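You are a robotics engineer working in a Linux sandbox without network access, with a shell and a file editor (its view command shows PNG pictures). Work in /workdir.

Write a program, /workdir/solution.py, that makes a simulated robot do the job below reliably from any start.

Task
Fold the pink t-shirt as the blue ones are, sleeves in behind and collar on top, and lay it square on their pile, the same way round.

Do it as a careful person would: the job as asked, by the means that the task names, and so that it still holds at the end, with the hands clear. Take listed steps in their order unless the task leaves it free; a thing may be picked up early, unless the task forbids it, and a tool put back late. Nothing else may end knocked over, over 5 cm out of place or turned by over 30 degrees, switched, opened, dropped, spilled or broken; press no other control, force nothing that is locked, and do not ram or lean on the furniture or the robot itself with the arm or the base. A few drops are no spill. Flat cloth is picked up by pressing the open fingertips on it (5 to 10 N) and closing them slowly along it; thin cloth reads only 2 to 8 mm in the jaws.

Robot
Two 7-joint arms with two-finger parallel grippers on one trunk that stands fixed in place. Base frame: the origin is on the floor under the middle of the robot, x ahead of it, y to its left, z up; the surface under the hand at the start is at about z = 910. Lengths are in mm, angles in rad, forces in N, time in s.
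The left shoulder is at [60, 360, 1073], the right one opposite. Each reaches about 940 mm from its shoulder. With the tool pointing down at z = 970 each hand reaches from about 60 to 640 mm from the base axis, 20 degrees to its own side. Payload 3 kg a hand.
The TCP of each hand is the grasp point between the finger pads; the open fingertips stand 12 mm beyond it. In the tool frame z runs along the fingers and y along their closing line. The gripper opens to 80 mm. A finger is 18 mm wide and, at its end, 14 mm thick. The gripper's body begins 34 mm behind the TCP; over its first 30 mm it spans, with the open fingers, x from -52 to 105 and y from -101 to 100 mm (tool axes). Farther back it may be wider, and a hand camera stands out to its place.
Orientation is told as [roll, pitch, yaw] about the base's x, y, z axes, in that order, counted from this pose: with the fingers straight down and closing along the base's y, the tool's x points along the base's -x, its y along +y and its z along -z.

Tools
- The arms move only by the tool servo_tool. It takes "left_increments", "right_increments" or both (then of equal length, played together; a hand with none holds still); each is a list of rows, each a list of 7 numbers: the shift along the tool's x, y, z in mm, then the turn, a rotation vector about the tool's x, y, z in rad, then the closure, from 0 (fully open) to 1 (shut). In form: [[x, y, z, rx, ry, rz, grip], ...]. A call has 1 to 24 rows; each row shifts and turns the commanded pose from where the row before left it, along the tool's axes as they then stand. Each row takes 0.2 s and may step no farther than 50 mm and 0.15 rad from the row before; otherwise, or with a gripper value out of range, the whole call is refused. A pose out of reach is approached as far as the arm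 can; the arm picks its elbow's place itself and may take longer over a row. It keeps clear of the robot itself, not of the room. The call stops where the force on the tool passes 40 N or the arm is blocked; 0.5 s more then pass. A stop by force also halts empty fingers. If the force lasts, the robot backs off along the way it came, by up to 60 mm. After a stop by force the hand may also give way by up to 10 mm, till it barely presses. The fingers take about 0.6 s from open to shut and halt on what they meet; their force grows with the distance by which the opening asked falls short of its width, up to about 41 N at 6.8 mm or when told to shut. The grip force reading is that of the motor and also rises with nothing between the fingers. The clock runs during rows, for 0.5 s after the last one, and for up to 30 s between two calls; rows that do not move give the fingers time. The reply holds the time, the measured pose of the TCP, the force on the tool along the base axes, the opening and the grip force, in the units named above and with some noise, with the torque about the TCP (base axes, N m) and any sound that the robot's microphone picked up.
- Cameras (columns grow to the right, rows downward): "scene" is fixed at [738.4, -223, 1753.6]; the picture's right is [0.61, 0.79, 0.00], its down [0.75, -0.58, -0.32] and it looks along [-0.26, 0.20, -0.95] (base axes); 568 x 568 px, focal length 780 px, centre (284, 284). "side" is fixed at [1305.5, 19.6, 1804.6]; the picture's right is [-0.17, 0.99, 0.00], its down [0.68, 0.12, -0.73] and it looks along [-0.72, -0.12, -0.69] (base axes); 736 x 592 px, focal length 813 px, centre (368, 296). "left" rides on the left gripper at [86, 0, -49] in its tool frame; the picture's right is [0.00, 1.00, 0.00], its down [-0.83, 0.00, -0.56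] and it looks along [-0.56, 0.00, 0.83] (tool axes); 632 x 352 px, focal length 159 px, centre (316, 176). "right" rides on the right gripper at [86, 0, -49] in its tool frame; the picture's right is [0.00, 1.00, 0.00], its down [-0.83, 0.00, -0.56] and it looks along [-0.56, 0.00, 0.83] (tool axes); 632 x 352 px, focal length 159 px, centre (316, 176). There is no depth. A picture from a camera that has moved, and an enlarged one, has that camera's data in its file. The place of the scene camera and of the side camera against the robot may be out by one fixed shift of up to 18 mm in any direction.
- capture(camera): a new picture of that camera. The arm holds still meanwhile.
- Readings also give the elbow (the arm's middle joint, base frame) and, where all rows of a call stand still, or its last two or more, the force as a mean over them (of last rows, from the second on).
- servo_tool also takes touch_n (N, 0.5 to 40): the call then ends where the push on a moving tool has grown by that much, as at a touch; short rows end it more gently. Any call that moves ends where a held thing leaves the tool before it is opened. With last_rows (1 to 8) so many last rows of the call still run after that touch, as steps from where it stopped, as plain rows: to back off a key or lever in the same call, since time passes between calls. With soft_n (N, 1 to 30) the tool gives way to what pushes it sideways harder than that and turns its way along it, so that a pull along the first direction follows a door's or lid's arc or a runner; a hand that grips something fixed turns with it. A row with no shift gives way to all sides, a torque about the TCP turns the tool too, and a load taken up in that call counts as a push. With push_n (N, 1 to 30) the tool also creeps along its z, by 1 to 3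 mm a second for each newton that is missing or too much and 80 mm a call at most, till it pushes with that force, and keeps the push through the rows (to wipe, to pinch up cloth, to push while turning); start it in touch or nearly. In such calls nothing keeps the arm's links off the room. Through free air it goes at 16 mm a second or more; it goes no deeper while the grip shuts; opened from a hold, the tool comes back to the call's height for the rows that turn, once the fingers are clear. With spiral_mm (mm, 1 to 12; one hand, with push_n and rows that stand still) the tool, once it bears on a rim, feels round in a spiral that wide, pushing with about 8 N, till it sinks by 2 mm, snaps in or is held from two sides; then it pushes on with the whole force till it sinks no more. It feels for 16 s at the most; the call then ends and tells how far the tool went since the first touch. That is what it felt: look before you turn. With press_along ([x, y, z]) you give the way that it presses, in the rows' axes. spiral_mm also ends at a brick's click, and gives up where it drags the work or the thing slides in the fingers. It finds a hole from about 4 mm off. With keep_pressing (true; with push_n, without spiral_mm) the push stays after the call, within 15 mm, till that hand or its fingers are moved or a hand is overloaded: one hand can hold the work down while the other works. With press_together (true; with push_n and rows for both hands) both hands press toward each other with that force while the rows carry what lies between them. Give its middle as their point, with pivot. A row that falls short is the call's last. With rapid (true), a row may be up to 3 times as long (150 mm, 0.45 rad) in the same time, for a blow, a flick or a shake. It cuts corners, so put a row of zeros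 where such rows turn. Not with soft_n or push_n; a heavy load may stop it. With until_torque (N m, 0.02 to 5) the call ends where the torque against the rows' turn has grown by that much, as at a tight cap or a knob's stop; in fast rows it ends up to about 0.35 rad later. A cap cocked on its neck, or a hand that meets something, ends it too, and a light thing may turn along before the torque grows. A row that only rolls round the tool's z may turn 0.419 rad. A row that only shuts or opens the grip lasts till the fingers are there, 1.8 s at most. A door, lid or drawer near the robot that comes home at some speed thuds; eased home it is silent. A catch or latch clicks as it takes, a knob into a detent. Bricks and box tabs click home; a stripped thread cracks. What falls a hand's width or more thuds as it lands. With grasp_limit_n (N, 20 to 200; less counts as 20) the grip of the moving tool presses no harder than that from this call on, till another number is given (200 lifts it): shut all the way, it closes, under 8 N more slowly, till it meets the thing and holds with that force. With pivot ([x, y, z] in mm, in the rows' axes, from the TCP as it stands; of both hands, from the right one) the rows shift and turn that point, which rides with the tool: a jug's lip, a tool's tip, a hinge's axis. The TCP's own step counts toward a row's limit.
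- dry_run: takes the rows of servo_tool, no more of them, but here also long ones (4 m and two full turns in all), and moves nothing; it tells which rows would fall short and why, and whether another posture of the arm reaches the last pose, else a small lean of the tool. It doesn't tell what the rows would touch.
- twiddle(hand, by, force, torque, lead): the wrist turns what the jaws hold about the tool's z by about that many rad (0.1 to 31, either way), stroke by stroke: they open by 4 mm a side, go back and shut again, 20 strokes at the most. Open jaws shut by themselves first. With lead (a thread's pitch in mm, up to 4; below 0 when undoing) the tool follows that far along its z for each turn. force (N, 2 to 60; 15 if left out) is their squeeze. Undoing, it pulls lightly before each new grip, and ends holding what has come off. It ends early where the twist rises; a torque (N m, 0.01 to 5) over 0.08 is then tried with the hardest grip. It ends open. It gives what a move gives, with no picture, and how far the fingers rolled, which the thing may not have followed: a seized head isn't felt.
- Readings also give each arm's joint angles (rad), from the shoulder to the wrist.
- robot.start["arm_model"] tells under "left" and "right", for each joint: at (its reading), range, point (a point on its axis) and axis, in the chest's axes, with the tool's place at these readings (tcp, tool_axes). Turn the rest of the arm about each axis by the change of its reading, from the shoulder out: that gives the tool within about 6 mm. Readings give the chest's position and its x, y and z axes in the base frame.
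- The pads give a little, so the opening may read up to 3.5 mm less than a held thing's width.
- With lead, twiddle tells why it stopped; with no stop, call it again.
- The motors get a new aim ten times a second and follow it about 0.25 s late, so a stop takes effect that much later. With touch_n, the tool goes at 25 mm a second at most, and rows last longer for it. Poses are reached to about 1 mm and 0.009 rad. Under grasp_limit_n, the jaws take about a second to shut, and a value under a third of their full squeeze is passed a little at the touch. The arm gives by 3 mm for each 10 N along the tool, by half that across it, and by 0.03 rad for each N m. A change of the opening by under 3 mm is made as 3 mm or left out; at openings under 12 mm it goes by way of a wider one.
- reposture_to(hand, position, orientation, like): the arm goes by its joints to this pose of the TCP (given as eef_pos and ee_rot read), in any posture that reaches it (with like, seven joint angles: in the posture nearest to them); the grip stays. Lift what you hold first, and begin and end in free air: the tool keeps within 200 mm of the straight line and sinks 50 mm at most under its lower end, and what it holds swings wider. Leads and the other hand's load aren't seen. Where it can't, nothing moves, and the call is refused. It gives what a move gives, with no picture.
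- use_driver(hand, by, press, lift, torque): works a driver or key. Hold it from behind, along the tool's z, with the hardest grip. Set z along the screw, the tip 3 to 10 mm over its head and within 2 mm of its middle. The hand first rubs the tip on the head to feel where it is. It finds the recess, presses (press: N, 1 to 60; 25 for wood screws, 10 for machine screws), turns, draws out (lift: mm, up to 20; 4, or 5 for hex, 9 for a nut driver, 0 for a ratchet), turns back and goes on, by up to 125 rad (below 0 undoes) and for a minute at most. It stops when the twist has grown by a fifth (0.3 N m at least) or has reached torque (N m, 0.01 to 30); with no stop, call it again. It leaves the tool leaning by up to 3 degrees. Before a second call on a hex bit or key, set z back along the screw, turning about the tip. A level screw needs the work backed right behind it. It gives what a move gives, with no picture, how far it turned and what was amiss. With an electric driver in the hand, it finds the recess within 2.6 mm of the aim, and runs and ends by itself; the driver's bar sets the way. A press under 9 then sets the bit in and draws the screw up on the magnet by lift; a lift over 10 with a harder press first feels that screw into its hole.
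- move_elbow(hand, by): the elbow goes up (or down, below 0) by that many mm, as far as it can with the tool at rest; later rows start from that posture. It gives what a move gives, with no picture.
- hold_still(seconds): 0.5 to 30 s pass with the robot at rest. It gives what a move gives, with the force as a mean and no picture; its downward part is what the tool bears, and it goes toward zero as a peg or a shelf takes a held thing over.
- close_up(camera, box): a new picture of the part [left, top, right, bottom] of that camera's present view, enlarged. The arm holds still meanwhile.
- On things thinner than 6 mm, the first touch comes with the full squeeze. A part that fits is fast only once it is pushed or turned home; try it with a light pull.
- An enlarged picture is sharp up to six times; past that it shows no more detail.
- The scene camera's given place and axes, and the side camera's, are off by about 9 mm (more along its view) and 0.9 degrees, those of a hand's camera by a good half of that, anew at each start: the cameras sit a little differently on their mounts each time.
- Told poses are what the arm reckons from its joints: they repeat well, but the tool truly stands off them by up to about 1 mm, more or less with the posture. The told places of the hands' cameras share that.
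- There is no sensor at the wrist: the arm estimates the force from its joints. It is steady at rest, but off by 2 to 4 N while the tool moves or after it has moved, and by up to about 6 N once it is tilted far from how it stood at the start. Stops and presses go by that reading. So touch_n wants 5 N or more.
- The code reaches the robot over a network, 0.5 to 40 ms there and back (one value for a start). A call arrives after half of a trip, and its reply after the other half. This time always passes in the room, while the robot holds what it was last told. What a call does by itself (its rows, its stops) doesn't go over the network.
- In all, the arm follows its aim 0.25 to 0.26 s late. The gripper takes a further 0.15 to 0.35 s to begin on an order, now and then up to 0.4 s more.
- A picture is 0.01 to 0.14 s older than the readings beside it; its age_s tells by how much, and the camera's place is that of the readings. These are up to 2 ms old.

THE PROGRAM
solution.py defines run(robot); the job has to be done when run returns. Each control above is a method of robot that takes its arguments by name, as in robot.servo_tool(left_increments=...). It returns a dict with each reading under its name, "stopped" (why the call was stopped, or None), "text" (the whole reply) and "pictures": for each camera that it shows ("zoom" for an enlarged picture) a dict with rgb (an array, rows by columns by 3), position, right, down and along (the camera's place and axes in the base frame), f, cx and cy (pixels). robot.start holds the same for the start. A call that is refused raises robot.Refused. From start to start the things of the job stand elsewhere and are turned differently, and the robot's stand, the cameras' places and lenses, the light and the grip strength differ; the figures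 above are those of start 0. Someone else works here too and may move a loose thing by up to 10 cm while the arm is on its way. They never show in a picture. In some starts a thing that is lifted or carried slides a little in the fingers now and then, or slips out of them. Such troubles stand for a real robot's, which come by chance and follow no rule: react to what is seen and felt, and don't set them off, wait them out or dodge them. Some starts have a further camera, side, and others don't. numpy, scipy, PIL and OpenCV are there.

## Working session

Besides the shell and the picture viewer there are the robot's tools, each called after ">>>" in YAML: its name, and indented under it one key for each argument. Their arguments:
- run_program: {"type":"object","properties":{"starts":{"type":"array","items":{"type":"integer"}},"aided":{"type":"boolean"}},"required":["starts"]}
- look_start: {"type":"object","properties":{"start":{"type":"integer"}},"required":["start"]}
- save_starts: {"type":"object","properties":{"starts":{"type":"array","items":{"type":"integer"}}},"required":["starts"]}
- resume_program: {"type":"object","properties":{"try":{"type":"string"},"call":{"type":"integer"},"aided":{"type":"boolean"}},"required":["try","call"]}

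Start 0 reads:
t: 0.0
left_eef_pos: [570.7, 82.0, 1270.3]
left_ee_rot: [0.0, 0.0, 0.0]
left_wrist_force: [0.0, 0.0, 0.0]
left_torque: [0.0, 0.0, 0.0]
left_width: 79.9
left_grip_force: 0.1
left_joint angles: [0.422, 0.098, 0.082, 1.431, -0.009, 1.613, 0.503]
left_elbow: [159.9, 308.0, 1378.9]
right_eef_pos: [574.5, -307.6, 1269.2]
right_ee_rot: [0.0, 0.0, 0.0]
right_wrist_force: [0.0, 0.0, 0.0]
right_torque: [0.0, 0.0, 0.0]
right_width: 79.9
right_grip_force: 0.0
right_joint angles: [0.07, -0.119, 0.028, 1.696, 0.003, 1.564, 0.098]
right_elbow: [103.7, -355.1, 1397.0]
chest position: [0.0, -0.0, 1073.1]
chest axes: [[1.0, 0.0, 0.0], [0.0, 1.0, 0.0], [0.0, 0.0, 1.0]]
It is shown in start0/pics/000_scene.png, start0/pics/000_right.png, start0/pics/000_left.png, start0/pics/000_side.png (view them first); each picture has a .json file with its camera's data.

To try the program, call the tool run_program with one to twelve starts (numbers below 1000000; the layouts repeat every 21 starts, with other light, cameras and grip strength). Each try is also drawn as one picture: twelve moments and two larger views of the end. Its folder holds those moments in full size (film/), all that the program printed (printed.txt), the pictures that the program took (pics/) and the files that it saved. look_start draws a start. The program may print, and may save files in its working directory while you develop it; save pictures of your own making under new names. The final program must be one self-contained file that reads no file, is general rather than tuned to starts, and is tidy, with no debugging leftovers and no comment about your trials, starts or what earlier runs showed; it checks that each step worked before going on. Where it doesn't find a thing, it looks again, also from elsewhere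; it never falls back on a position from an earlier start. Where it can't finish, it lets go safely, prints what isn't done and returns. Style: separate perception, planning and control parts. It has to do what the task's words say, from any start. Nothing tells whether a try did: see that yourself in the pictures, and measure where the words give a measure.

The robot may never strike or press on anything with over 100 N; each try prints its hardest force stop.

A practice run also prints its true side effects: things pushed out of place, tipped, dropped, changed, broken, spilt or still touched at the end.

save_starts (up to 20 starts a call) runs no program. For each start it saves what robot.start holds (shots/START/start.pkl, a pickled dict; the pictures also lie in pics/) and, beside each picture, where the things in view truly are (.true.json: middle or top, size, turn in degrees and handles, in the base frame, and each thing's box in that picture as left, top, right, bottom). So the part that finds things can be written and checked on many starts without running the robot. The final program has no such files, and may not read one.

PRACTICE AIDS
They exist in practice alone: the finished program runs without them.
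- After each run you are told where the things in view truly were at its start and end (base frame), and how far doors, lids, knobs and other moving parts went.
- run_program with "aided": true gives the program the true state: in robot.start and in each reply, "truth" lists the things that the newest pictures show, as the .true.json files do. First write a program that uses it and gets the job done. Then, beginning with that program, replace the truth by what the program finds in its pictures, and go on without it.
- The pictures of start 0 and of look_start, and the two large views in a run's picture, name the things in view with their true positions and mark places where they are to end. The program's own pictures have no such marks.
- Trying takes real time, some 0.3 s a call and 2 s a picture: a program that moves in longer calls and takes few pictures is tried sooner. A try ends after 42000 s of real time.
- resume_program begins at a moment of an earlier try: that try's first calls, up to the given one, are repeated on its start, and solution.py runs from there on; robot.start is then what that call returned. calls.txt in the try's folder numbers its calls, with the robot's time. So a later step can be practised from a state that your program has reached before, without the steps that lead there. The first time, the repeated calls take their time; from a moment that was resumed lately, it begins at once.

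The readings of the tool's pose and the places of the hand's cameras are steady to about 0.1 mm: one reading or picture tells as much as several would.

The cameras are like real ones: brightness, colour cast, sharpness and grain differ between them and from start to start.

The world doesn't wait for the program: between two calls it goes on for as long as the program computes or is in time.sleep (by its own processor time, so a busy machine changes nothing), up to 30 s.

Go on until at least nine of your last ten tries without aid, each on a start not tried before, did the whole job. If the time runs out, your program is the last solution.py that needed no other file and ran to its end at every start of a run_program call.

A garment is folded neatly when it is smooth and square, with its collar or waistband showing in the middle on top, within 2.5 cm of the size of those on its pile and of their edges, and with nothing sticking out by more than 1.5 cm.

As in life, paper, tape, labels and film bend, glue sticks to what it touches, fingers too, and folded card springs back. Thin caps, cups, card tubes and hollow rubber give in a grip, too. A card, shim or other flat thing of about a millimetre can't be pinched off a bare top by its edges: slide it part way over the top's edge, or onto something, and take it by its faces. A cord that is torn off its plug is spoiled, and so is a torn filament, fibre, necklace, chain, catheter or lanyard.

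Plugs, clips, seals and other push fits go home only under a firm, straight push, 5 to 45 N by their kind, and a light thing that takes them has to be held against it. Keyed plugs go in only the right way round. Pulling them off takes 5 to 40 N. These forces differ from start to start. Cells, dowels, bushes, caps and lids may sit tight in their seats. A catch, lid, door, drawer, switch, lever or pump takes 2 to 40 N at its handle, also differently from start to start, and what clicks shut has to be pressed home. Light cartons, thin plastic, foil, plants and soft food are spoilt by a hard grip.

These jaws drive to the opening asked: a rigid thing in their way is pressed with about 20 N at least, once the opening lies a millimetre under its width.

```bash
cd /workdir; ls -laR . | head -50; cat start0/pics/*.json; nproc; free -g; python3 -c "import sys, numpy, scipy, cv2, PIL; print(sys.version, numpy.__version__, scipy.__version__, cv2.__version__, PIL.__version__)"
```

```text
.:
total 16
drwxr-xr-x  4 agent agent 4096 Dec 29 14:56 .
drwxr-xr-x 22 root  root  4096 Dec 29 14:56 ..
drwxr-xr-x  2 agent agent 4096 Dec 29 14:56 pics
drwxr-xr-x  3 agent agent 4096 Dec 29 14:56 start0

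./pics:
total 8
drwxr-xr-x 2 agent agent 4096 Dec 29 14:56 .
drwxr-xr-x 4 agent agent 4096 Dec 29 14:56 ..

./start0:
total 12
drwxr-xr-x 3 agent agent 4096 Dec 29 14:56 .
drwxr-xr-x 4 agent agent 4096 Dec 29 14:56 ..
drwxr-xr-x 2 agent agent 4096 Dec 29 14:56 pics

./start0/pics:
total 1768
drwxr-xr-x 2 agent agent   4096 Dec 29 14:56 .
drwxr-xr-x 3 agent agent   4096 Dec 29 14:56 ..
-rw-r--r-- 1 agent agent    192 Jan  1  1970 000_left.json
-rw-r--r-- 1 agent agent 289799 Jan  1  1970 000_left.png
-rw-r--r-- 1 agent agent    193 Jan  1  1970 000_right.json
-rw-r--r-- 1 agent agent 312273 Jan  1  1970 000_right.png
-rw-r--r-- 1 agent agent    194 Jan  1  1970 000_scene.json
-rw-r--r-- 1 agent agent 537559 Jan  1  1970 000_scene.png
-rw-r--r-- 1 agent agent    195 Jan  1  1970 000_side.json
-rw-r--r-- 1 agent agent 635076 Jan  1  1970 000_side.png
{"position": [485.5, 82.8, 1319.7], "right": [0.0003, 1.0, -0.001], "down": [0.8272, 0.0003, 0.5619], "along": [0.5619, -0.0009, -0.8272], "f": 158.9, "cx": 316.0, "cy": 176.0, "age_s": 0.053}{"position": [488.5, -307.5, 1318.3], "right": [0.0002, 1.0, -0.0009], "down": [0.827, 0.0004, 0.5622], "along": [0.5622, -0.0008, -0.827], "f": 158.9, "cx": 316.0, "cy": 176.0, "age_s": 0.037}{"position": [738.4, -223.0, 1753.6], "right": [0.6119, 0.791, 0.0], "down": [0.7484, -0.579, -0.3235], "along": [-0.2559, 0.1979, -0.9462], "f": 780.3, "cx": 284.0, "cy": 284.0, "age_s": 0.113}{"position": [1305.5, 19.6, 1804.6], "right": [-0.1714, 0.9852, 0.0], "down": [0.675, 0.1174, -0.7284], "along": [-0.7177, -0.1248, -0.6851], "f": 813.3, "cx": 368.0, "cy": 296.0, "age_s": 0.071}2
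               total        used        free      shared  buff/cache   available
Mem:               3           0           3           0           0           3
Swap:              0           0           0
3.13.15 (main, Aug  5 2026, 12:25:43) [GCC 15.3.0] 2.3.5 1.16.1 4.12.0 12.3.0
```

View /workdir/start0/pics/000_scene.png

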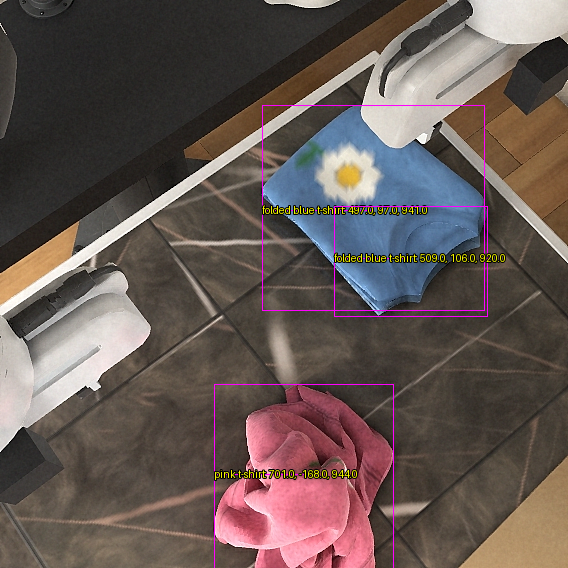

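View /workdir/start0/pics/000_side.png

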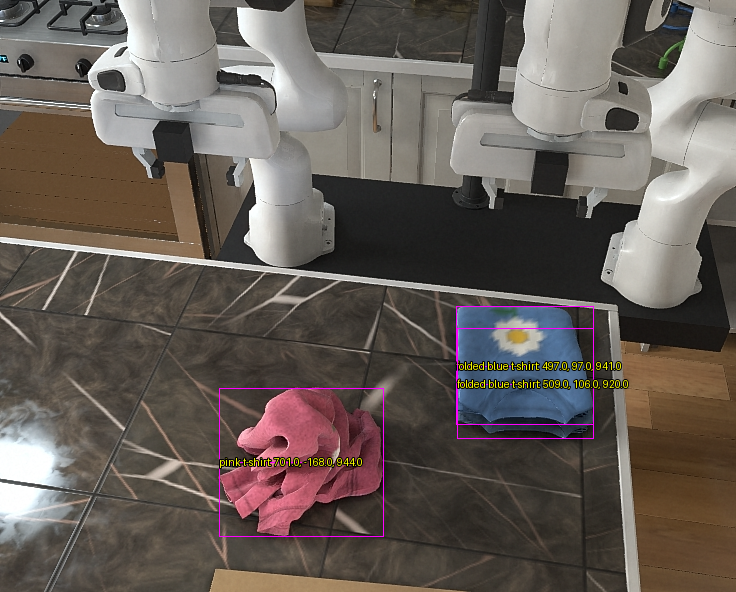

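View /workdir/start0/pics/000_left.png

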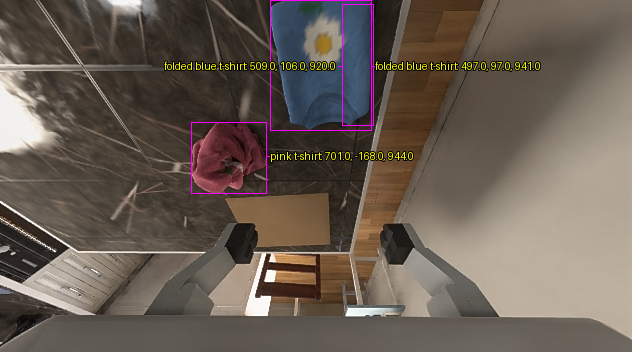

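View /workdir/start0/pics/000_right.png

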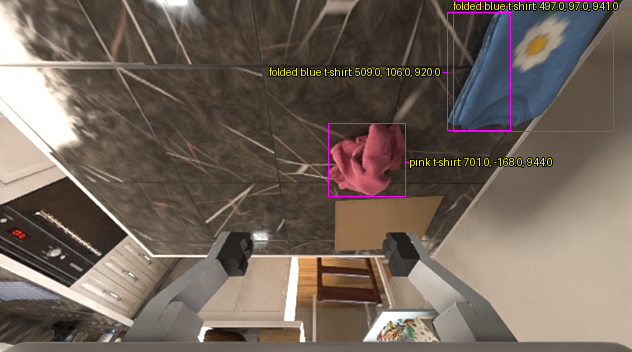

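>>> save_starts:
  starts: [0,1,2,3,4,5,6,7,8,9,10,11,12,13,14,15,16,17,18,19]

```text
shots/0: start.pkl, pics/000_scene.true.json, pics/000_right.true.json, pics/000_left.true.json, pics/000_side.true.json
shots/1: start.pkl, pics/000_scene.true.json, pics/000_right.true.json, pics/000_left.true.json, pics/000_side.true.json
shots/2: start.pkl, pics/000_scene.true.json, pics/000_right.true.json, pics/000_left.true.json, pics/000_side.true.json
shots/3: start.pkl, pics/000_scene.true.json, pics/000_right.true.json, pics/000_left.true.json, pics/000_side.true.json
shots/4: start.pkl, pics/000_scene.true.json, pics/000_right.true.json, pics/000_left.true.json, pics/000_side.true.json
shots/5: start.pkl, pics/000_scene.true.json, pics/000_right.true.json, pics/000_left.true.json, pics/000_side.true.json
shots/6: start.pkl, pics/000_scene.true.json, pics/000_right.true.json, pics/000_left.true.json, pics/000_side.true.json
shots/7: start.pkl, pics/000_scene.true.json, pics/000_right.true.json, pics/000_left.true.json, pics/000_side.true.json
shots/8: start.pkl, pics/000_scene.true.json, pics/000_right.true.json, pics/000_left.true.json, pics/000_side.true.json
shots/9: start.pkl, pics/000_scene.true.json, pics/000_right.true.json, pics/000_left.true.json, pics/000_side.true.json
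shots/10: start.pkl, pics/000_scene.true.json, pics/000_right.true.json, pics/000_left.true.json, pics/000_side.true.json
shots/11: start.pkl, pics/000_scene.true.json, pics/000_right.true.json, pics/000_left.true.json, pics/000_side.true.json
shots/12: start.pkl, pics/000_scene.true.json, pics/000_right.true.json, pics/000_left.true.json, pics/000_side.true.json
shots/13: start.pkl, pics/000_scene.true.json, pics/000_right.true.json, pics/000_left.true.json, pics/000_side.true.json
shots/14: start.pkl, pics/000_scene.true.json, pics/000_right.true.json, pics/000_left.true.json, pics/000_side.true.json
shots/15: start.pkl, pics/000_scene.true.json, pics/000_right.true.json, pics/000_left.true.json, pics/000_side.true.json
shots/16: start.pkl, pics/000_scene.true.json, pics/000_right.true.json, pics/000_left.true.json, pics/000_side.true.json
shots/17: start.pkl, pics/000_scene.true.json, pics/000_right.true.json, pics/000_left.true.json, pics/000_side.true.json
shots/18: start.pkl, pics/000_scene.true.json, pics/000_right.true.json, pics/000_left.true.json, pics/000_side.true.json
shots/19: start.pkl, pics/000_scene.true.json, pics/000_right.true.json, pics/000_left.true.json, pics/000_side.true.json
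```

>>> look_start:
  start: 1

```text
t: 0.0
left_eef_pos: [643.8, 187.4, 1231.8]
left_ee_rot: [0.0, 0.0, 0.0]
left_wrist_force: [0.0, 0.0, 0.0]
left_torque: [0.0, 0.0, 0.0]
left_width: 80.0
left_grip_force: 0.1
left_joint angles: [0.213, 0.169, 0.084, 1.438, -0.014, 1.534, 0.297]
left_elbow: [189.9, 325.1, 1371.0]
right_eef_pos: [504.0, -256.3, 1217.8]
right_ee_rot: [0.0, 0.0, 0.0]
right_wrist_force: [0.0, 0.0, 0.0]
right_torque: [0.0, 0.0, 0.0]
right_width: 80.0
right_grip_force: 0.0
right_joint angles: [0.119, -0.332, 0.094, 2.046, 0.031, 1.426, 0.202]
right_elbow: [33.9, -354.9, 1398.8]
chest position: [-0.2, 0.1, 1073.0]
chest axes: [[1.0, 0.0004, 0.0], [-0.0004, 1.0, 0.0], [0.0, 0.0, 1.0]]
pictures: runs/002_start1/pics/000_scene.png, runs/002_start1/pics/000_right.png, runs/002_start1/pics/000_left.png, runs/002_start1/pics/000_side.png
```

```bash
cd /workdir; ls shots/0 shots/0/pics; cat shots/0/pics/000_scene.true.json; echo; cat shots/0/pics/000_left.true.json; echo; python3 -c "
import pickle
d=pickle.load(open('shots/0/start.pkl','rb'))
for k,v in d.items():
    if k=='pictures':
        for c,p in v.items(): print(c,{a:(b if a!='rgb' else b.shape) for a,b in p.items()})
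    else: print(k,repr(v))
"
for i in $(seq 0 19); do echo $i $(ls shots/$i/pics/*.png | wc -l); done
```

```text
shots/0:
pics
start.pkl

shots/0/pics:
000_left.json
000_left.png
000_left.true.json
000_right.json
000_right.png
000_right.true.json
000_scene.json
000_scene.png
000_scene.true.json
000_side.json
000_side.png
000_side.true.json
{"time_s": 0.0, "things": [{"name": "pink t-shirt", "centre": [701.0, -168.0, 944.0], "corners": [[601.0, -114.0, 912.0], [676.0, -267.0, 913.0], [808.0, -205.0, 912.0], [720.0, -69.0, 922.0]], "top_z": 1033.0, "own_corners": [[637.0, -171.0, 912.0], [693.0, -163.0, 911.0], [741.0, -261.0, 911.0], [653.0, -99.0, 911.0]], "lies_open": 0.2, "neck": [791.0, -180.0, 911.0], "box": [214, 384, 393, 568]}, {"name": "folded blue t-shirt", "centre": [497.0, 97.0, 941.0], "size": [189.0, 229.0, 21.0], "yaw": -83.0, "tilt": 0, "foot_top_z": [931.0, 952.0], "box": [262, 105, 484, 310]}, {"name": "folded blue t-shirt", "centre": [509.0, 106.0, 920.0], "size": [189.0, 229.0, 21.0], "yaw": -86.0, "tilt": 0, "foot_top_z": [908.0, 932.0], "box": [334, 206, 487, 316]}]}
{"time_s": 0.0, "things": [{"name": "pink t-shirt", "centre": [701.0, -168.0, 944.0], "corners": [[601.0, -114.0, 912.0], [676.0, -267.0, 913.0], [808.0, -205.0, 912.0], [720.0, -69.0, 922.0]], "top_z": 1033.0, "own_corners": [[637.0, -171.0, 912.0], [693.0, -163.0, 911.0], [741.0, -261.0, 911.0], [653.0, -99.0, 911.0]], "lies_open": 0.2, "neck": [791.0, -180.0, 911.0], "box": [191, 122, 266, 193]}, {"name": "folded blue t-shirt", "centre": [497.0, 97.0, 941.0], "size": [189.0, 229.0, 21.0], "yaw": -83.0, "tilt": 0, "foot_top_z": [931.0, 952.0], "box": [270, 0, 371, 130]}, {"name": "folded blue t-shirt", "centre": [509.0, 106.0, 920.0], "size": [189.0, 229.0, 21.0], "yaw": -86.0, "tilt":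 0, "foot_top_z": [908.0, 932.0], "box": [342, 4, 373, 125]}]}
stopped None
text 't: 0.0\nleft_eef_pos: [570.7, 82.0, 1270.3]\nleft_ee_rot: [0.0, 0.0, 0.0]\nleft_wrist_force: [0.0, 0.0, 0.0]\nleft_torque: [0.0, 0.0, 0.0]\nleft_width: 79.9\nleft_grip_force: 0.1\nleft_joint angles: [0.422, 0.098, 0.082, 1.431, -0.009, 1.613, 0.503]\nleft_elbow: [159.9, 308.0, 1378.9]\nright_eef_pos: [574.5, -307.6, 1269.2]\nright_ee_rot: [0.0, 0.0, 0.0]\nright_wrist_force: [0.0, 0.0, 0.0]\nright_torque: [0.0, 0.0, 0.0]\nright_width: 79.9\nright_grip_force: 0.0\nright_joint angles: [0.07, -0.119, 0.028, 1.696, 0.003, 1.564, 0.098]\nright_elbow: [103.7, -355.1, 1397.0]\nchest position: [0.0, -0.0, 1073.1]\nchest axes: [[1.0, 0.0, 0.0], [0.0, 1.0, 0.0], [0.0, 0.0, 1.0]]'
t 0.0
left_eef_pos [570.7, 82.0, 1270.3]
left_ee_rot [0.0, 0.0, 0.0]
left_wrist_force [0.0, 0.0, 0.0]
left_torque [0.0, 0.0, 0.0]
left_width 79.9
left_grip_force 0.1
left_joint angles [0.422, 0.098, 0.082, 1.431, -0.009, 1.613, 0.503]
left_elbow [159.9, 308.0, 1378.9]
right_eef_pos [574.5, -307.6, 1269.2]
right_ee_rot [0.0, 0.0, 0.0]
right_wrist_force [0.0, 0.0, 0.0]
right_torque [0.0, 0.0, 0.0]
right_width 79.9
right_grip_force 0.0
right_joint angles [0.07, -0.119, 0.028, 1.696, 0.003, 1.564, 0.098]
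right_elbow [103.7, -355.1, 1397.0]
chest position [0.0, -0.0, 1073.1]
chest axes [[1.0, 0.0, 0.0], [0.0, 1.0, 0.0], [0.0, 0.0, 1.0]]
scene {'position': array([ 738.4, -223. , 1753.6]), 'right': array([0.6119, 0.791 , 0.    ]), 'down': array([ 0.7484, -0.579 , -0.3235]), 'along': array([-0.2559,  0.1979, -0.9462]), 'f': 780.3, 'cx': 284.0, 'cy': 284.0, 'age_s': 0.113, 'rgb': (568, 568, 3)}
right {'position': array([ 488.5, -307.5, 1318.3]), 'right': array([ 2.e-04,  1.e+00, -9.e-04]), 'down': array([8.270e-01, 4.000e-04, 5.622e-01]), 'along': array([ 5.622e-01, -8.000e-04, -8.270e-01]), 'f': 158.9, 'cx': 316.0, 'cy': 176.0, 'age_s': 0.037, 'rgb': (352, 632, 3)}
left {'position': array([ 485.5,   82.8, 1319.7]), 'right': array([ 3.e-04,  1.e+00, -1.e-03]), 'down': array([8.272e-01, 3.000e-04, 5.619e-01]), 'along': array([ 0.5619, -0.0009, -0.8272]), 'f': 158.9, 'cx': 316.0, 'cy': 176.0, 'age_s': 0.053, 'rgb': (352, 632, 3)}
side {'position': array([1305.5,   19.6, 1804.6]), 'right': array([-0.1714,  0.9852,  0.    ]), 'down': array([ 0.675 ,  0.1174, -0.7284]), 'along': array([-0.7177, -0.1248, -0.6851]), 'f': 813.3, 'cx': 368.0, 'cy': 296.0, 'age_s': 0.071, 'rgb': (592, 736, 3)}
arm_model {'left': {'at': [0.42254, 0.09844, 0.08168, 1.43169, -0.00785, 1.61181, 0.50353], 'range': [[-2.86234, 2.86234], [-1.72788, 1.72788], [-2.86234, 2.86234], [0.10472, 3.03687], [-2.86234, 2.86234], [-0.57596, 3.12414], [-3.64774, 2.07694]], 'point': [[60.0, 360.0, 0.0], [60.0, 360.0, 0.0], [88.3, 347.3, 314.5], [160.2, 307.6, 306.4], [493.6, 124.6, 404.5], [493.6, 124.6, 404.5], [570.7, 82.1, 297.5]], 'axis': [[0.0, 0.0, -1.0], [0.4101, 0.912, 0.0], [-0.0897, 0.0403, -0.9952], [0.4828, 0.8757, -0.008], [-0.8751, 0.4822, -0.0409], [0.4826, 0.8759, -0.0002], [0.0002, 0.0001, 1.0]], 'slides':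 [False, False, False, False, False, False, False], 'tcp': [570.7, 82.1, 197.5], 'tool_axes': [[-1.0, 0.0001, 0.0002], [0.0001, 1.0, -0.0001], [-0.0002, -0.0001, -1.0]]}, 'right': {'at': [0.07069, -0.11851, 0.02845, 1.69663, 0.00349, 1.56329, 0.09861], 'range': [[-2.86234, 2.86234], [-1.72788, 1.72788], [-2.86234, 2.86234], [0.10472, 3.03687], [-2.86234, 2.86234], [-0.57596, 3.12414], [-3.64774, 2.07694]], 'point': [[60.0, -360.0, 0.0], [60.0, -360.0, 0.0], [22.7, -362.6, 313.8], [104.3, -354.5, 323.5], [487.0, -316.3, 403.2], [487.0, -316.3, 403.2], [574.5, -307.6, 296.2]], 'axis': [[0.0, 0.0, 1.0], [-0.0706, 0.9975, 0.0], [-0.1179, -0.0083, 0.993], [-0.0987, 0.9951, -0.0034], [0.9951, 0.0987, -0.0074], [-0.0987, 0.9951, 0.0001], [0.0002, 0.0001, -1.0]], 'slides': [False, False, False, False, False, False, False], 'tcp': [574.6, -307.6, 196.2], 'tool_axes': [[-1.0, -0.0003, -0.0002], [-0.0003, 1.0, 0.0001], [0.0002, 0.0001, -1.0]]}}
0 4
1 4
2 4
3 4
4 4
5 4
6 4
7 4
8 4
9 4
10 4
11 4
12 4
13 4
14 4
15 4
16 4
17 4
18 4
19 4
```

```bash
cd /workdir; mkdir -p tmp; cat > tmp/m.py <<'E'
import pickle, numpy as np, json
from PIL import Image, ImageDraw
for cam,s in (('scene',0.62),('side',0.5),('left',0.62),('right',0.62)):
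    ims=[]
    for i in range(20):
        d=pickle.load(open(f'shots/{i}/start.pkl','rb'))
        im=Image.fromarray(d['pictures'][cam]['rgb'])
        im=im.resize((int(im.width*s),int(im.height*s)))
        ImageDraw.Draw(im).text((3,3),str(i),fill=(255,255,0))
        ims.append(im)
    w=max(i.width for i in ims);h=max(i.height for i in ims)
    M=Image.new('RGB',(w*5,h*4))
    for k,im in enumerate(ims): M.paste(im,((k%5)*w,(k//5)*h))
    M.save(f'tmp/all_{cam}.png')
for i in range(20):
    d=pickle.load(open(f'shots/{i}/start.pkl','rb'))
    th={}
    for cam in d['pictures']:
        for t in json.load(open(f'shots/{i}/pics/000_{cam}.true.json'))['things']:
            t.pop('box',None)
            th[json.dumps(t)]=1
    print(i,d['left_eef_pos'],d['right_eef_pos'],d['chest position'],[ (c,np.round(p['position']).tolist(),p['f'],p['rgb'].shape) for c,p in d['pictures'].items()])
    for t in th: print('    ',t)
E
python3 tmp/m.py
```

```text
0 [570.7, 82.0, 1270.3] [574.5, -307.6, 1269.2] [0.0, -0.0, 1073.1] [('scene', [738.0, -223.0, 1754.0], 780.3, (568, 568, 3)), ('right', [488.0, -308.0, 1318.0], 158.9, (352, 632, 3)), ('left', [486.0, 83.0, 1320.0], 158.9, (352, 632, 3)), ('side', [1306.0, 20.0, 1805.0], 813.3, (592, 736, 3))]
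     {"name": "pink t-shirt", "centre": [701.0, -168.0, 944.0], "corners": [[601.0, -114.0, 912.0], [676.0, -267.0, 913.0], [808.0, -205.0, 912.0], [720.0, -69.0, 922.0]], "top_z": 1033.0, "own_corners": [[637.0, -171.0, 912.0], [693.0, -163.0, 911.0], [741.0, -261.0, 911.0], [653.0, -99.0, 911.0]], "lies_open": 0.2, "neck": [791.0, -180.0, 911.0]}
     {"name": "folded blue t-shirt", "centre": [497.0, 97.0, 941.0], "size": [189.0, 229.0, 21.0], "yaw": -83.0, "tilt": 0, "foot_top_z": [931.0, 952.0]}
     {"name": "folded blue t-shirt", "centre": [509.0, 106.0, 920.0], "size": [189.0, 229.0, 21.0], "yaw": -86.0, "tilt": 0, "foot_top_z": [908.0, 932.0]}
1 [643.8, 187.4, 1231.8] [504.0, -256.3, 1217.8] [-0.2, 0.1, 1073.0] [('scene', [316.0, -134.0, 1786.0], 780.3, (568, 568, 3)), ('right', [418.0, -256.0, 1267.0], 158.9, (352, 632, 3)), ('left', [559.0, 186.0, 1281.0], 158.9, (352, 632, 3)), ('side', [1062.0, -19.0, 1553.0], 813.3, (592, 736, 3))]
     {"name": "pink t-shirt", "centre": [603.0, -62.0, 944.0], "corners": [[533.0, 30.0, 913.0], [542.0, -143.0, 913.0], [688.0, -137.0, 912.0], [659.0, 22.0, 922.0]], "top_z": 1033.0, "own_corners": [[543.0, -40.0, 912.0], [598.0, -54.0, 911.0], [605.0, -163.0, 911.0], [585.0, 20.0, 911.0]], "lies_open": 0.2, "neck": [682.0, -107.0, 911.0]}
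     {"name": "folded blue t-shirt", "centre": [429.0, 201.0, 941.0], "size": [189.0, 229.0, 21.0], "yaw": -96.0, "tilt": 0, "foot_top_z": [931.0, 952.0]}
     {"name": "folded blue t-shirt", "centre": [439.0, 198.0, 920.0], "size": [189.0, 229.0, 21.0], "yaw": -99.0, "tilt": 0, "foot_top_z": [908.0, 932.0]}
2 [559.6, 130.4, 1231.8] [588.7, -350.0, 1255.9] [-0.0, 0.0, 1073.0] [('scene', [550.0, -256.0, 1808.0], 780.3, (568, 568, 3)), ('right', [503.0, -350.0, 1305.0], 158.9, (352, 632, 3)), ('left', [474.0, 131.0, 1281.0], 158.9, (352, 632, 3)), ('side', [1056.0, 87.0, 1530.0], 788.5, (592, 736, 3))]
     {"name": "pink t-shirt", "centre": [658.0, -101.0, 944.0], "corners": [[569.0, -31.0, 912.0], [617.0, -194.0, 913.0], [758.0, -155.0, 912.0], [694.0, -6.0, 922.0]], "top_z": 1033.0, "own_corners": [[595.0, -93.0, 912.0], [651.0, -94.0, 911.0], [682.0, -199.0, 911.0], [622.0, -25.0, 911.0]], "lies_open": 0.2, "neck": [745.0, -128.0, 911.0]}
     {"name": "folded blue t-shirt", "centre": [424.0, 166.0, 941.0], "size": [189.0, 229.0, 21.0], "yaw": -88.0, "tilt": 0, "foot_top_z": [931.0, 952.0]}
     {"name": "folded blue t-shirt", "centre": [434.0, 171.0, 920.0], "size": [189.0, 229.0, 21.0], "yaw": -91.0, "tilt": 0, "foot_top_z": [908.0, 932.0]}
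3 [653.8, 245.2, 1207.2] [598.0, -205.7, 1239.9] [0.0, -0.2, 1073.2] [('scene', [694.0, -70.0, 1779.0], 780.3, (568, 568, 3)), ('right', [512.0, -205.0, 1289.0], 158.9, (352, 632, 3)), ('left', [566.0, 246.0, 1256.0], 158.9, (352, 632, 3)), ('side', [1023.0, 390.0, 1450.0], 813.3, (592, 736, 3))]
     {"name": "pink t-shirt", "centre": [691.0, -59.0, 944.0], "corners": [[589.0, -10.0, 912.0], [672.0, -158.0, 913.0], [801.0, -90.0, 912.0], [706.0, 41.0, 922.0]], "top_z": 1033.0, "own_corners": [[628.0, -65.0, 912.0], [683.0, -54.0, 911.0], [737.0, -149.0, 911.0], [640.0, 8.0, 911.0]], "lies_open": 0.2, "neck": [782.0, -66.0, 911.0]}
     {"name": "folded blue t-shirt", "centre": [461.0, 197.0, 941.0], "size": [189.0, 229.0, 21.0], "yaw": -88.0, "tilt": 0, "foot_top_z": [931.0, 952.0]}
     {"name": "folded blue t-shirt", "centre": [471.0, 202.0, 920.0], "size": [189.0, 229.0, 21.0], "yaw": -91.0, "tilt": 0, "foot_top_z": [908.0, 932.0]}
4 [587.6, 104.9, 1234.8] [489.8, -307.2, 1212.2] [-0.1, -0.0, 1073.0] [('scene', [370.0, -33.0, 1771.0], 780.3, (568, 568, 3)), ('right', [404.0, -307.0, 1261.0], 158.9, (352, 632, 3)), ('left', [500.0, 105.0, 1284.0], 158.9, (352, 632, 3)), ('side', [770.0, -509.0, 1580.0], 813.3, (592, 736, 3))]
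     {"name": "pink t-shirt", "centre": [570.0, -149.0, 944.0], "corners": [[481.0, -79.0, 912.0], [529.0, -242.0, 913.0], [670.0, -203.0, 912.0], [606.0, -54.0, 922.0]], "top_z": 1033.0, "own_corners": [[507.0, -141.0, 912.0], [563.0, -142.0, 911.0], [594.0, -247.0, 911.0], [534.0, -73.0, 911.0]], "lies_open": 0.2, "neck": [657.0, -176.0, 911.0]}
     {"name": "folded blue t-shirt", "centre": [501.0, 103.0, 941.0], "size": [189.0, 229.0, 21.0], "yaw": -87.0, "tilt": 0, "foot_top_z": [931.0, 952.0]}
     {"name": "folded blue t-shirt", "centre": [512.0, 108.0, 920.0], "size": [189.0, 229.0, 21.0], "yaw": -90.0, "tilt": 0, "foot_top_z": [908.0, 932.0]}
5 [489.6, 214.7, 1218.5] [605.0, -227.9, 1207.7] [-0.1, -0.0, 1073.0] [('scene', [774.0, -117.0, 1733.0], 780.3, (568, 568, 3)), ('right', [519.0, -228.0, 1257.0], 158.9, (352, 632, 3)), ('left', [404.0, 215.0, 1268.0], 158.9, (352, 632, 3)), ('side', [1211.0, 340.0, 1793.0], 813.3, (592, 736, 3))]
     {"name": "pink t-shirt", "centre": [677.0, -55.0, 944.0], "corners": [[574.0, -6.0, 912.0], [658.0, -155.0, 913.0], [786.0, -86.0, 912.0], [691.0, 45.0, 922.0]], "top_z": 1033.0, "own_corners": [[613.0, -61.0, 912.0], [668.0, -50.0, 911.0], [722.0, -145.0, 911.0], [625.0, 12.0, 911.0]], "lies_open": 0.21, "neck": [767.0, -61.0, 911.0]}
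     {"name": "folded blue t-shirt", "centre": [435.0, 192.0, 941.0], "size": [189.0, 229.0, 21.0], "yaw": -87.0, "tilt": 0, "foot_top_z": [931.0, 952.0]}
     {"name": "folded blue t-shirt", "centre": [446.0, 198.0, 920.0], "size": [189.0, 229.0, 21.0], "yaw": -89.0, "tilt": 0, "foot_top_z": [908.0, 932.0]}
6 [596.9, 150.4, 1256.5] [481.0, -255.8, 1251.6] [0.1, -0.2, 1072.9] [('scene', [318.0, -104.0, 1747.0], 780.3, (568, 568, 3)), ('right', [395.0, -256.0, 1301.0], 158.9, (352, 632, 3)), ('left', [512.0, 150.0, 1306.0], 158.9, (352, 632, 3)), ('side', [829.0, -472.0, 1569.0], 813.3, (592, 736, 3))]
     {"name": "pink t-shirt", "centre": [613.0, -85.0, 944.0], "corners": [[528.0, -10.0, 912.0], [568.0, -176.0, 913.0], [710.0, -144.0, 912.0], [654.0, 8.0, 922.0]], "top_z": 1033.0, "own_corners": [[551.0, -74.0, 912.0], [607.0, -78.0, 911.0], [633.0, -184.0, 911.0], [582.0, -7.0, 911.0]], "lies_open": 0.2, "neck": [699.0, -116.0, 911.0]}
     {"name": "folded blue t-shirt", "centre": [480.0, 158.0, 941.0], "size": [189.0, 229.0, 21.0], "yaw": -88.0, "tilt": 0, "foot_top_z": [931.0, 952.0]}
     {"name": "folded blue t-shirt", "centre": [490.0, 162.0, 920.0], "size": [189.0, 229.0, 21.0], "yaw": -91.0, "tilt": 0, "foot_top_z": [908.0, 932.0]}
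7 [538.7, 120.1, 1277.5] [488.8, -243.1, 1191.5] [-0.0, -0.1, 1073.1] [('scene', [949.0, -153.0, 2052.0], 780.3, (568, 568, 3)), ('right', [403.0, -244.0, 1241.0], 158.9, (352, 632, 3)), ('left', [454.0, 121.0, 1327.0], 158.9, (352, 632, 3)), ('side', [873.0, 303.0, 1578.0], 813.3, (592, 736, 3))]
     {"name": "pink t-shirt", "centre": [701.0, -110.0, 944.0], "corners": [[596.0, -68.0, 912.0], [688.0, -211.0, 913.0], [812.0, -134.0, 912.0], [709.0, -9.0, 922.0]], "top_z": 1033.0, "own_corners": [[638.0, -120.0, 912.0], [693.0, -106.0, 911.0], [752.0, -197.0, 911.0], [645.0, -47.0, 911.0]], "lies_open": 0.2, "neck": [792.0, -111.0, 911.0]}
     {"name": "folded blue t-shirt", "centre": [471.0, 148.0, 941.0], "size": [189.0, 229.0, 21.0], "yaw": -85.0, "tilt": 0, "foot_top_z": [931.0, 952.0]}
     {"name": "folded blue t-shirt", "centre": [483.0, 156.0, 920.0], "size": [189.0, 229.0, 21.0], "yaw": -87.0, "tilt": 0, "foot_top_z": [908.0, 932.0]}
8 [540.0, 149.8, 1280.7] [439.6, -265.7, 1227.7] [-0.1, -0.1, 1073.1] [('scene', [450.0, 16.0, 1790.0], 780.3, (568, 568, 3)), ('right', [354.0, -266.0, 1277.0], 158.9, (352, 632, 3)), ('left', [455.0, 150.0, 1330.0], 158.9, (352, 632, 3)), ('side', [1138.0, 70.0, 1454.0], 813.3, (592, 736, 3))]
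     {"name": "pink t-shirt", "centre": [681.0, -118.0, 944.0], "corners": [[569.0, -98.0, 912.0], [689.0, -220.0, 913.0], [794.0, -119.0, 912.0], [668.0, -18.0, 922.0]], "top_z": 1033.0, "own_corners": [[621.0, -141.0, 912.0], [671.0, -116.0, 911.0], [748.0, -194.0, 911.0], [613.0, -68.0, 911.0]], "lies_open": 0.2, "neck": [770.0, -101.0, 911.0]}
     {"name": "folded blue t-shirt", "centre": [542.0, 153.0, 941.0], "size": [189.0, 229.0, 21.0], "yaw": -92.0, "tilt": 0, "foot_top_z": [931.0, 952.0]}
     {"name": "folded blue t-shirt", "centre": [552.0, 155.0, 920.0], "size": [189.0, 229.0, 21.0], "yaw": -95.0, "tilt": 0, "foot_top_z": [908.0, 932.0]}
9 [486.6, 208.7, 1267.7] [504.1, -247.7, 1177.8] [0.0, -0.1, 1073.2] [('scene', [554.0, -19.0, 1810.0], 780.3, (568, 568, 3)), ('right', [418.0, -248.0, 1227.0], 158.9, (352, 632, 3)), ('left', [401.0, 210.0, 1317.0], 158.9, (352, 632, 3)), ('side', [1049.0, 245.0, 1455.0], 813.3, (592, 736, 3))]
     {"name": "pink t-shirt", "centre": [566.0, -47.0, 944.0], "corners": [[493.0, 40.0, 912.0], [507.0, -130.0, 913.0], [653.0, -120.0, 912.0], [620.0, 38.0, 922.0]], "top_z": 1033.0, "own_corners": [[505.0, -26.0, 912.0], [560.0, -39.0, 911.0], [570.0, -148.0, 911.0], [546.0, 35.0, 911.0]], "lies_open": 0.2, "neck": [645.0, -90.0, 911.0]}
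     {"name": "folded blue t-shirt", "centre": [426.0, 185.0, 941.0], "size": [189.0, 229.0, 21.0], "yaw": -82.0, "tilt": 0, "foot_top_z": [931.0, 952.0]}
     {"name": "folded blue t-shirt", "centre": [438.0, 196.0, 920.0], "size": [189.0, 229.0, 21.0], "yaw": -84.0, "tilt": 0, "foot_top_z": [908.0, 932.0]}
10 [541.0, 371.0, 1229.4] [627.7, -222.1, 1176.3] [0.2, -0.0, 1073.0] [('scene', [530.0, -15.0, 1859.0], 780.3, (568, 568, 3)), ('right', [542.0, -222.0, 1226.0], 158.9, (352, 632, 3)), ('left', [455.0, 373.0, 1279.0], 158.9, (352, 632, 3)), ('side', [1046.0, -276.0, 1494.0], 813.3, (592, 736, 3))]
     {"name": "pink t-shirt", "centre": [571.0, 45.0, 944.0], "corners": [[468.0, 92.0, 912.0], [554.0, -55.0, 913.0], [681.0, 16.0, 912.0], [584.0, 146.0, 922.0]], "top_z": 1033.0, "own_corners": [[508.0, 38.0, 912.0], [563.0, 50.0, 911.0], [618.0, -44.0, 911.0], [519.0, 111.0, 911.0]], "lies_open": 0.2, "neck": [662.0, 40.0, 911.0]}
     {"name": "folded blue t-shirt", "centre": [457.0, 302.0, 941.0], "size": [189.0, 229.0, 21.0], "yaw": -93.0, "tilt": 0, "foot_top_z": [931.0, 952.0]}
     {"name": "folded blue t-shirt", "centre": [467.0, 302.0, 920.0], "size": [189.0, 229.0, 21.0], "yaw": -95.0, "tilt": 0, "foot_top_z": [908.0, 932.0]}
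11 [526.1, 353.4, 1281.2] [597.2, -187.0, 1264.5] [0.1, -0.3, 1073.0] [('scene', [496.0, 126.0, 1853.0], 780.3, (568, 568, 3)), ('right', [511.0, -187.0, 1314.0], 158.9, (352, 632, 3)), ('left', [439.0, 353.0, 1330.0], 158.9, (352, 632, 3)), ('side', [1075.0, -126.0, 1558.0], 770.0, (592, 736, 3))]
     {"name": "pink t-shirt", "centre": [667.0, 33.0, 944.0], "corners": [[597.0, 123.0, 912.0], [605.0, -47.0, 913.0], [751.0, -43.0, 912.0], [725.0, 116.0, 922.0]], "top_z": 1033.0, "own_corners": [[607.0, 56.0, 912.0], [662.0, 41.0, 911.0], [667.0, -68.0, 911.0], [650.0, 116.0, 911.0]], "lies_open": 0.2, "neck": [745.0, -13.0, 911.0]}
     {"name": "folded blue t-shirt", "centre": [407.0, 303.0, 941.0], "size": [189.0, 229.0, 21.0], "yaw": -89.0, "tilt": 0, "foot_top_z": [931.0, 952.0]}
     {"name": "folded blue t-shirt", "centre": [417.0, 307.0, 920.0], "size": [189.0, 229.0, 21.0], "yaw": -91.0, "tilt": 0, "foot_top_z": [908.0, 932.0]}
12 [458.3, 237.7, 1277.9] [566.6, -257.5, 1192.8] [-0.1, 0.0, 1072.7] [('scene', [534.0, 132.0, 1837.0], 780.3, (568, 568, 3)), ('right', [480.0, -257.0, 1242.0], 158.9, (352, 632, 3)), ('left', [372.0, 236.0, 1327.0], 158.9, (352, 632, 3)), ('side', [1309.0, 314.0, 1834.0], 813.3, (592, 736, 3))]
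     {"name": "pink t-shirt", "centre": [700.0, -55.0, 944.0], "corners": [[615.0, 19.0, 912.0], [655.0, -146.0, 913.0], [798.0, -114.0, 912.0], [741.0, 38.0, 922.0]], "top_z": 1033.0, "own_corners": [[637.0, -44.0, 912.0], [694.0, -48.0, 911.0], [720.0, -154.0, 911.0], [668.0, 23.0, 911.0]], "lies_open": 0.2, "neck": [786.0, -85.0, 911.0]}
     {"name": "folded blue t-shirt", "centre": [468.0, 181.0, 941.0], "size": [189.0, 229.0, 21.0], "yaw": -89.0, "tilt": 0, "foot_top_z": [931.0, 952.0]}
     {"name": "folded blue t-shirt", "centre": [478.0, 185.0, 920.0], "size": [189.0, 229.0, 21.0], "yaw": -91.0, "tilt": 0, "foot_top_z": [908.0, 932.0]}
13 [481.4, 60.8, 1275.7] [547.2, -420.0, 1198.9] [0.1, 0.2, 1072.9] [('scene', [564.0, 7.0, 1799.0], 780.3, (568, 568, 3)), ('right', [462.0, -420.0, 1248.0], 158.9, (352, 632, 3)), ('left', [395.0, 62.0, 1325.0], 158.9, (352, 632, 3)), ('side', [1045.0, 109.0, 1476.0], 813.3, (592, 736, 3))]
     {"name": "pink t-shirt", "centre": [621.0, -148.0, 944.0], "corners": [[512.0, -117.0, 912.0], [619.0, -250.0, 913.0], [734.0, -160.0, 912.0], [618.0, -47.0, 922.0]], "top_z": 1033.0, "own_corners": [[559.0, -165.0, 912.0], [612.0, -145.0, 911.0], [681.0, -230.0, 911.0], [559.0, -92.0, 911.0]], "lies_open": 0.2, "neck": [711.0, -139.0, 911.0]}
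     {"name": "folded blue t-shirt", "centre": [516.0, 101.0, 941.0], "size": [189.0, 229.0, 21.0], "yaw": -83.0, "tilt": 0, "foot_top_z": [931.0, 952.0]}
     {"name": "folded blue t-shirt", "centre": [527.0, 111.0, 920.0], "size": [189.0, 229.0, 21.0], "yaw": -85.0, "tilt": 0, "foot_top_z": [908.0, 932.0]}
14 [539.7, 163.1, 1271.0] [612.7, -259.6, 1198.6] [0.1, -0.1, 1072.9] [('scene', [778.0, -17.0, 1752.0], 780.3, (568, 568, 3)), ('right', [527.0, -260.0, 1248.0], 158.9, (352, 632, 3)), ('left', [454.0, 164.0, 1321.0], 158.9, (352, 632, 3)), ('side', [1125.0, -499.0, 1828.0], 813.3, (592, 736, 3))]
     {"name": "pink t-shirt", "centre": [678.0, -72.0, 944.0], "corners": [[579.0, -16.0, 912.0], [653.0, -170.0, 913.0], [785.0, -109.0, 912.0], [698.0, 27.0, 922.0]], "top_z": 1033.0, "own_corners": [[614.0, -74.0, 912.0], [670.0, -66.0, 911.0], [717.0, -165.0, 911.0], [630.0, -2.0, 911.0]], "lies_open": 0.2, "neck": [768.0, -84.0, 911.0]}
     {"name": "folded blue t-shirt", "centre": [418.0, 215.0, 941.0], "size": [189.0, 229.0, 21.0], "yaw": -89.0, "tilt": 0, "foot_top_z": [931.0, 952.0]}
     {"name": "folded blue t-shirt", "centre": [428.0, 219.0, 920.0], "size": [189.0, 229.0, 21.0], "yaw": -91.0, "tilt": 0, "foot_top_z": [908.0, 932.0]}
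15 [566.0, 194.9, 1218.7] [458.4, -158.6, 1247.9] [-0.0, -0.1, 1073.0] [('scene', [404.0, 159.0, 1759.0], 780.3, (568, 568, 3)), ('right', [373.0, -159.0, 1297.0], 158.9, (352, 632, 3)), ('left', [480.0, 194.0, 1268.0], 158.9, (352, 632, 3)), ('side', [983.0, -275.0, 1502.0], 786.4, (592, 736, 3))]
     {"name": "pink t-shirt", "centre": [668.0, -75.0, 944.0], "corners": [[564.0, -31.0, 912.0], [654.0, -176.0, 913.0], [779.0, -101.0, 912.0], [678.0, 26.0, 922.0]], "top_z": 1033.0, "own_corners": [[605.0, -84.0, 912.0], [660.0, -70.0, 911.0], [718.0, -163.0, 911.0], [614.0, -11.0, 911.0]], "lies_open": 0.2, "neck": [759.0, -78.0, 911.0]}
     {"name": "folded blue t-shirt", "centre": [454.0, 205.0, 941.0], "size": [189.0, 229.0, 21.0], "yaw": -85.0, "tilt": 0, "foot_top_z": [931.0, 952.0]}
     {"name": "folded blue t-shirt", "centre": [466.0, 212.0, 920.0], "size": [189.0, 229.0, 21.0], "yaw": -88.0, "tilt": 0, "foot_top_z": [908.0, 932.0]}
16 [529.3, 335.1, 1223.1] [628.9, -117.6, 1223.5] [0.0, 0.0, 1073.1] [('scene', [424.0, 274.0, 1766.0], 780.3, (568, 568, 3)), ('right', [543.0, -118.0, 1273.0], 158.9, (352, 632, 3)), ('left', [444.0, 336.0, 1272.0], 158.9, (352, 632, 3)), ('side', [1136.0, -13.0, 1449.0], 813.3, (592, 736, 3))]
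     {"name": "pink t-shirt", "centre": [662.0, 26.0, 944.0], "corners": [[556.0, 65.0, 912.0], [652.0, -75.0, 913.0], [774.0, 5.0, 912.0], [667.0, 127.0, 922.0]], "top_z": 1033.0, "own_corners": [[600.0, 14.0, 912.0], [654.0, 30.0, 911.0], [716.0, -60.0, 911.0], [605.0, 87.0, 911.0]], "lies_open": 0.2, "neck": [753.0, 27.0, 911.0]}
     {"name": "folded blue t-shirt", "centre": [464.0, 305.0, 941.0], "size": [189.0, 229.0, 21.0], "yaw": -91.0, "tilt": 0, "foot_top_z": [931.0, 952.0]}
     {"name": "folded blue t-shirt", "centre": [474.0, 308.0, 920.0], "size": [189.0, 229.0, 21.0], "yaw": -93.0, "tilt": 0, "foot_top_z": [908.0, 932.0]}
17 [452.7, 261.4, 1179.5] [570.3, -169.0, 1228.2] [-0.1, 0.1, 1072.8] [('scene', [737.0, -91.0, 1732.0], 780.3, (568, 568, 3)), ('right', [484.0, -169.0, 1277.0], 158.9, (352, 632, 3)), ('left', [366.0, 262.0, 1229.0], 158.9, (352, 632, 3)), ('side', [1188.0, 414.0, 1780.0], 813.3, (592, 736, 3))]
     {"name": "pink t-shirt", "centre": [610.0, -28.0, 944.0], "corners": [[498.0, -6.0, 912.0], [616.0, -129.0, 913.0], [723.0, -30.0, 912.0], [598.0, 73.0, 922.0]], "top_z": 1033.0, "own_corners": [[550.0, -50.0, 912.0], [601.0, -25.0, 911.0], [676.0, -104.0, 911.0], [543.0, 23.0, 911.0]], "lies_open": 0.2, "neck": [699.0, -12.0, 911.0]}
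     {"name": "folded blue t-shirt", "centre": [458.0, 255.0, 941.0], "size": [189.0, 229.0, 21.0], "yaw": -92.0, "tilt": 0, "foot_top_z": [931.0, 952.0]}
     {"name": "folded blue t-shirt", "centre": [468.0, 256.0, 920.0], "size": [189.0, 229.0, 21.0], "yaw": -95.0, "tilt": 0, "foot_top_z": [908.0, 932.0]}
18 [563.7, 226.1, 1281.9] [521.2, -272.0, 1219.2] [-0.2, 0.1, 1073.0] [('scene', [858.0, 57.0, 1788.0], 604.8, (568, 568, 3)), ('right', [435.0, -272.0, 1268.0], 158.9, (352, 632, 3)), ('left', [477.0, 225.0, 1331.0], 158.9, (352, 632, 3)), ('side', [1072.0, -467.0, 1973.0], 813.3, (592, 736, 3))]
     {"name": "pink t-shirt", "centre": [717.0, -72.0, 944.0], "corners": [[633.0, 4.0, 912.0], [671.0, -162.0, 913.0], [814.0, -132.0, 912.0], [759.0, 20.0, 922.0]], "top_z": 1033.0, "own_corners": [[655.0, -60.0, 912.0], [711.0, -65.0, 911.0], [736.0, -171.0, 911.0], [686.0, 6.0, 911.0]], "lies_open": 0.2, "neck": [802.0, -103.0, 911.0]}
     {"name": "folded blue t-shirt", "centre": [536.0, 206.0, 941.0], "size": [189.0, 229.0, 21.0], "yaw": -87.0, "tilt": 0, "foot_top_z": [931.0, 952.0]}
     {"name": "folded blue t-shirt", "centre": [547.0, 212.0, 920.0], "size": [189.0, 229.0, 21.0], "yaw": -90.0, "tilt": 0, "foot_top_z": [908.0, 932.0]}
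19 [526.3, 186.1, 1281.9] [566.5, -216.3, 1253.3] [-0.1, 0.2, 1073.2] [('scene', [362.0, -61.0, 1782.0], 780.3, (568, 568, 3)), ('right', [480.0, -216.0, 1303.0], 158.9, (352, 632, 3)), ('left', [439.0, 185.0, 1331.0], 158.9, (352, 632, 3)), ('side', [950.0, -276.0, 1560.0], 813.3, (592, 736, 3))]
     {"name": "pink t-shirt", "centre": [626.0, -71.0, 944.0], "corners": [[540.0, 3.0, 912.0], [582.0, -162.0, 913.0], [724.0, -129.0, 912.0], [666.0, 22.0, 922.0]], "top_z": 1033.0, "own_corners": [[563.0, -61.0, 912.0], [620.0, -64.0, 911.0], [647.0, -170.0, 911.0], [594.0, 6.0, 911.0]], "lies_open": 0.2, "neck": [712.0, -101.0, 911.0]}
     {"name": "folded blue t-shirt", "centre": [458.0, 195.0, 941.0], "size": [189.0, 229.0, 21.0], "yaw": -88.0, "tilt": 0, "foot_top_z": [931.0, 952.0]}
     {"name": "folded blue t-shirt", "centre": [469.0, 200.0, 920.0], "size": [189.0, 229.0, 21.0], "yaw": -90.0, "tilt": 0, "foot_top_z": [908.0, 932.0]}
```

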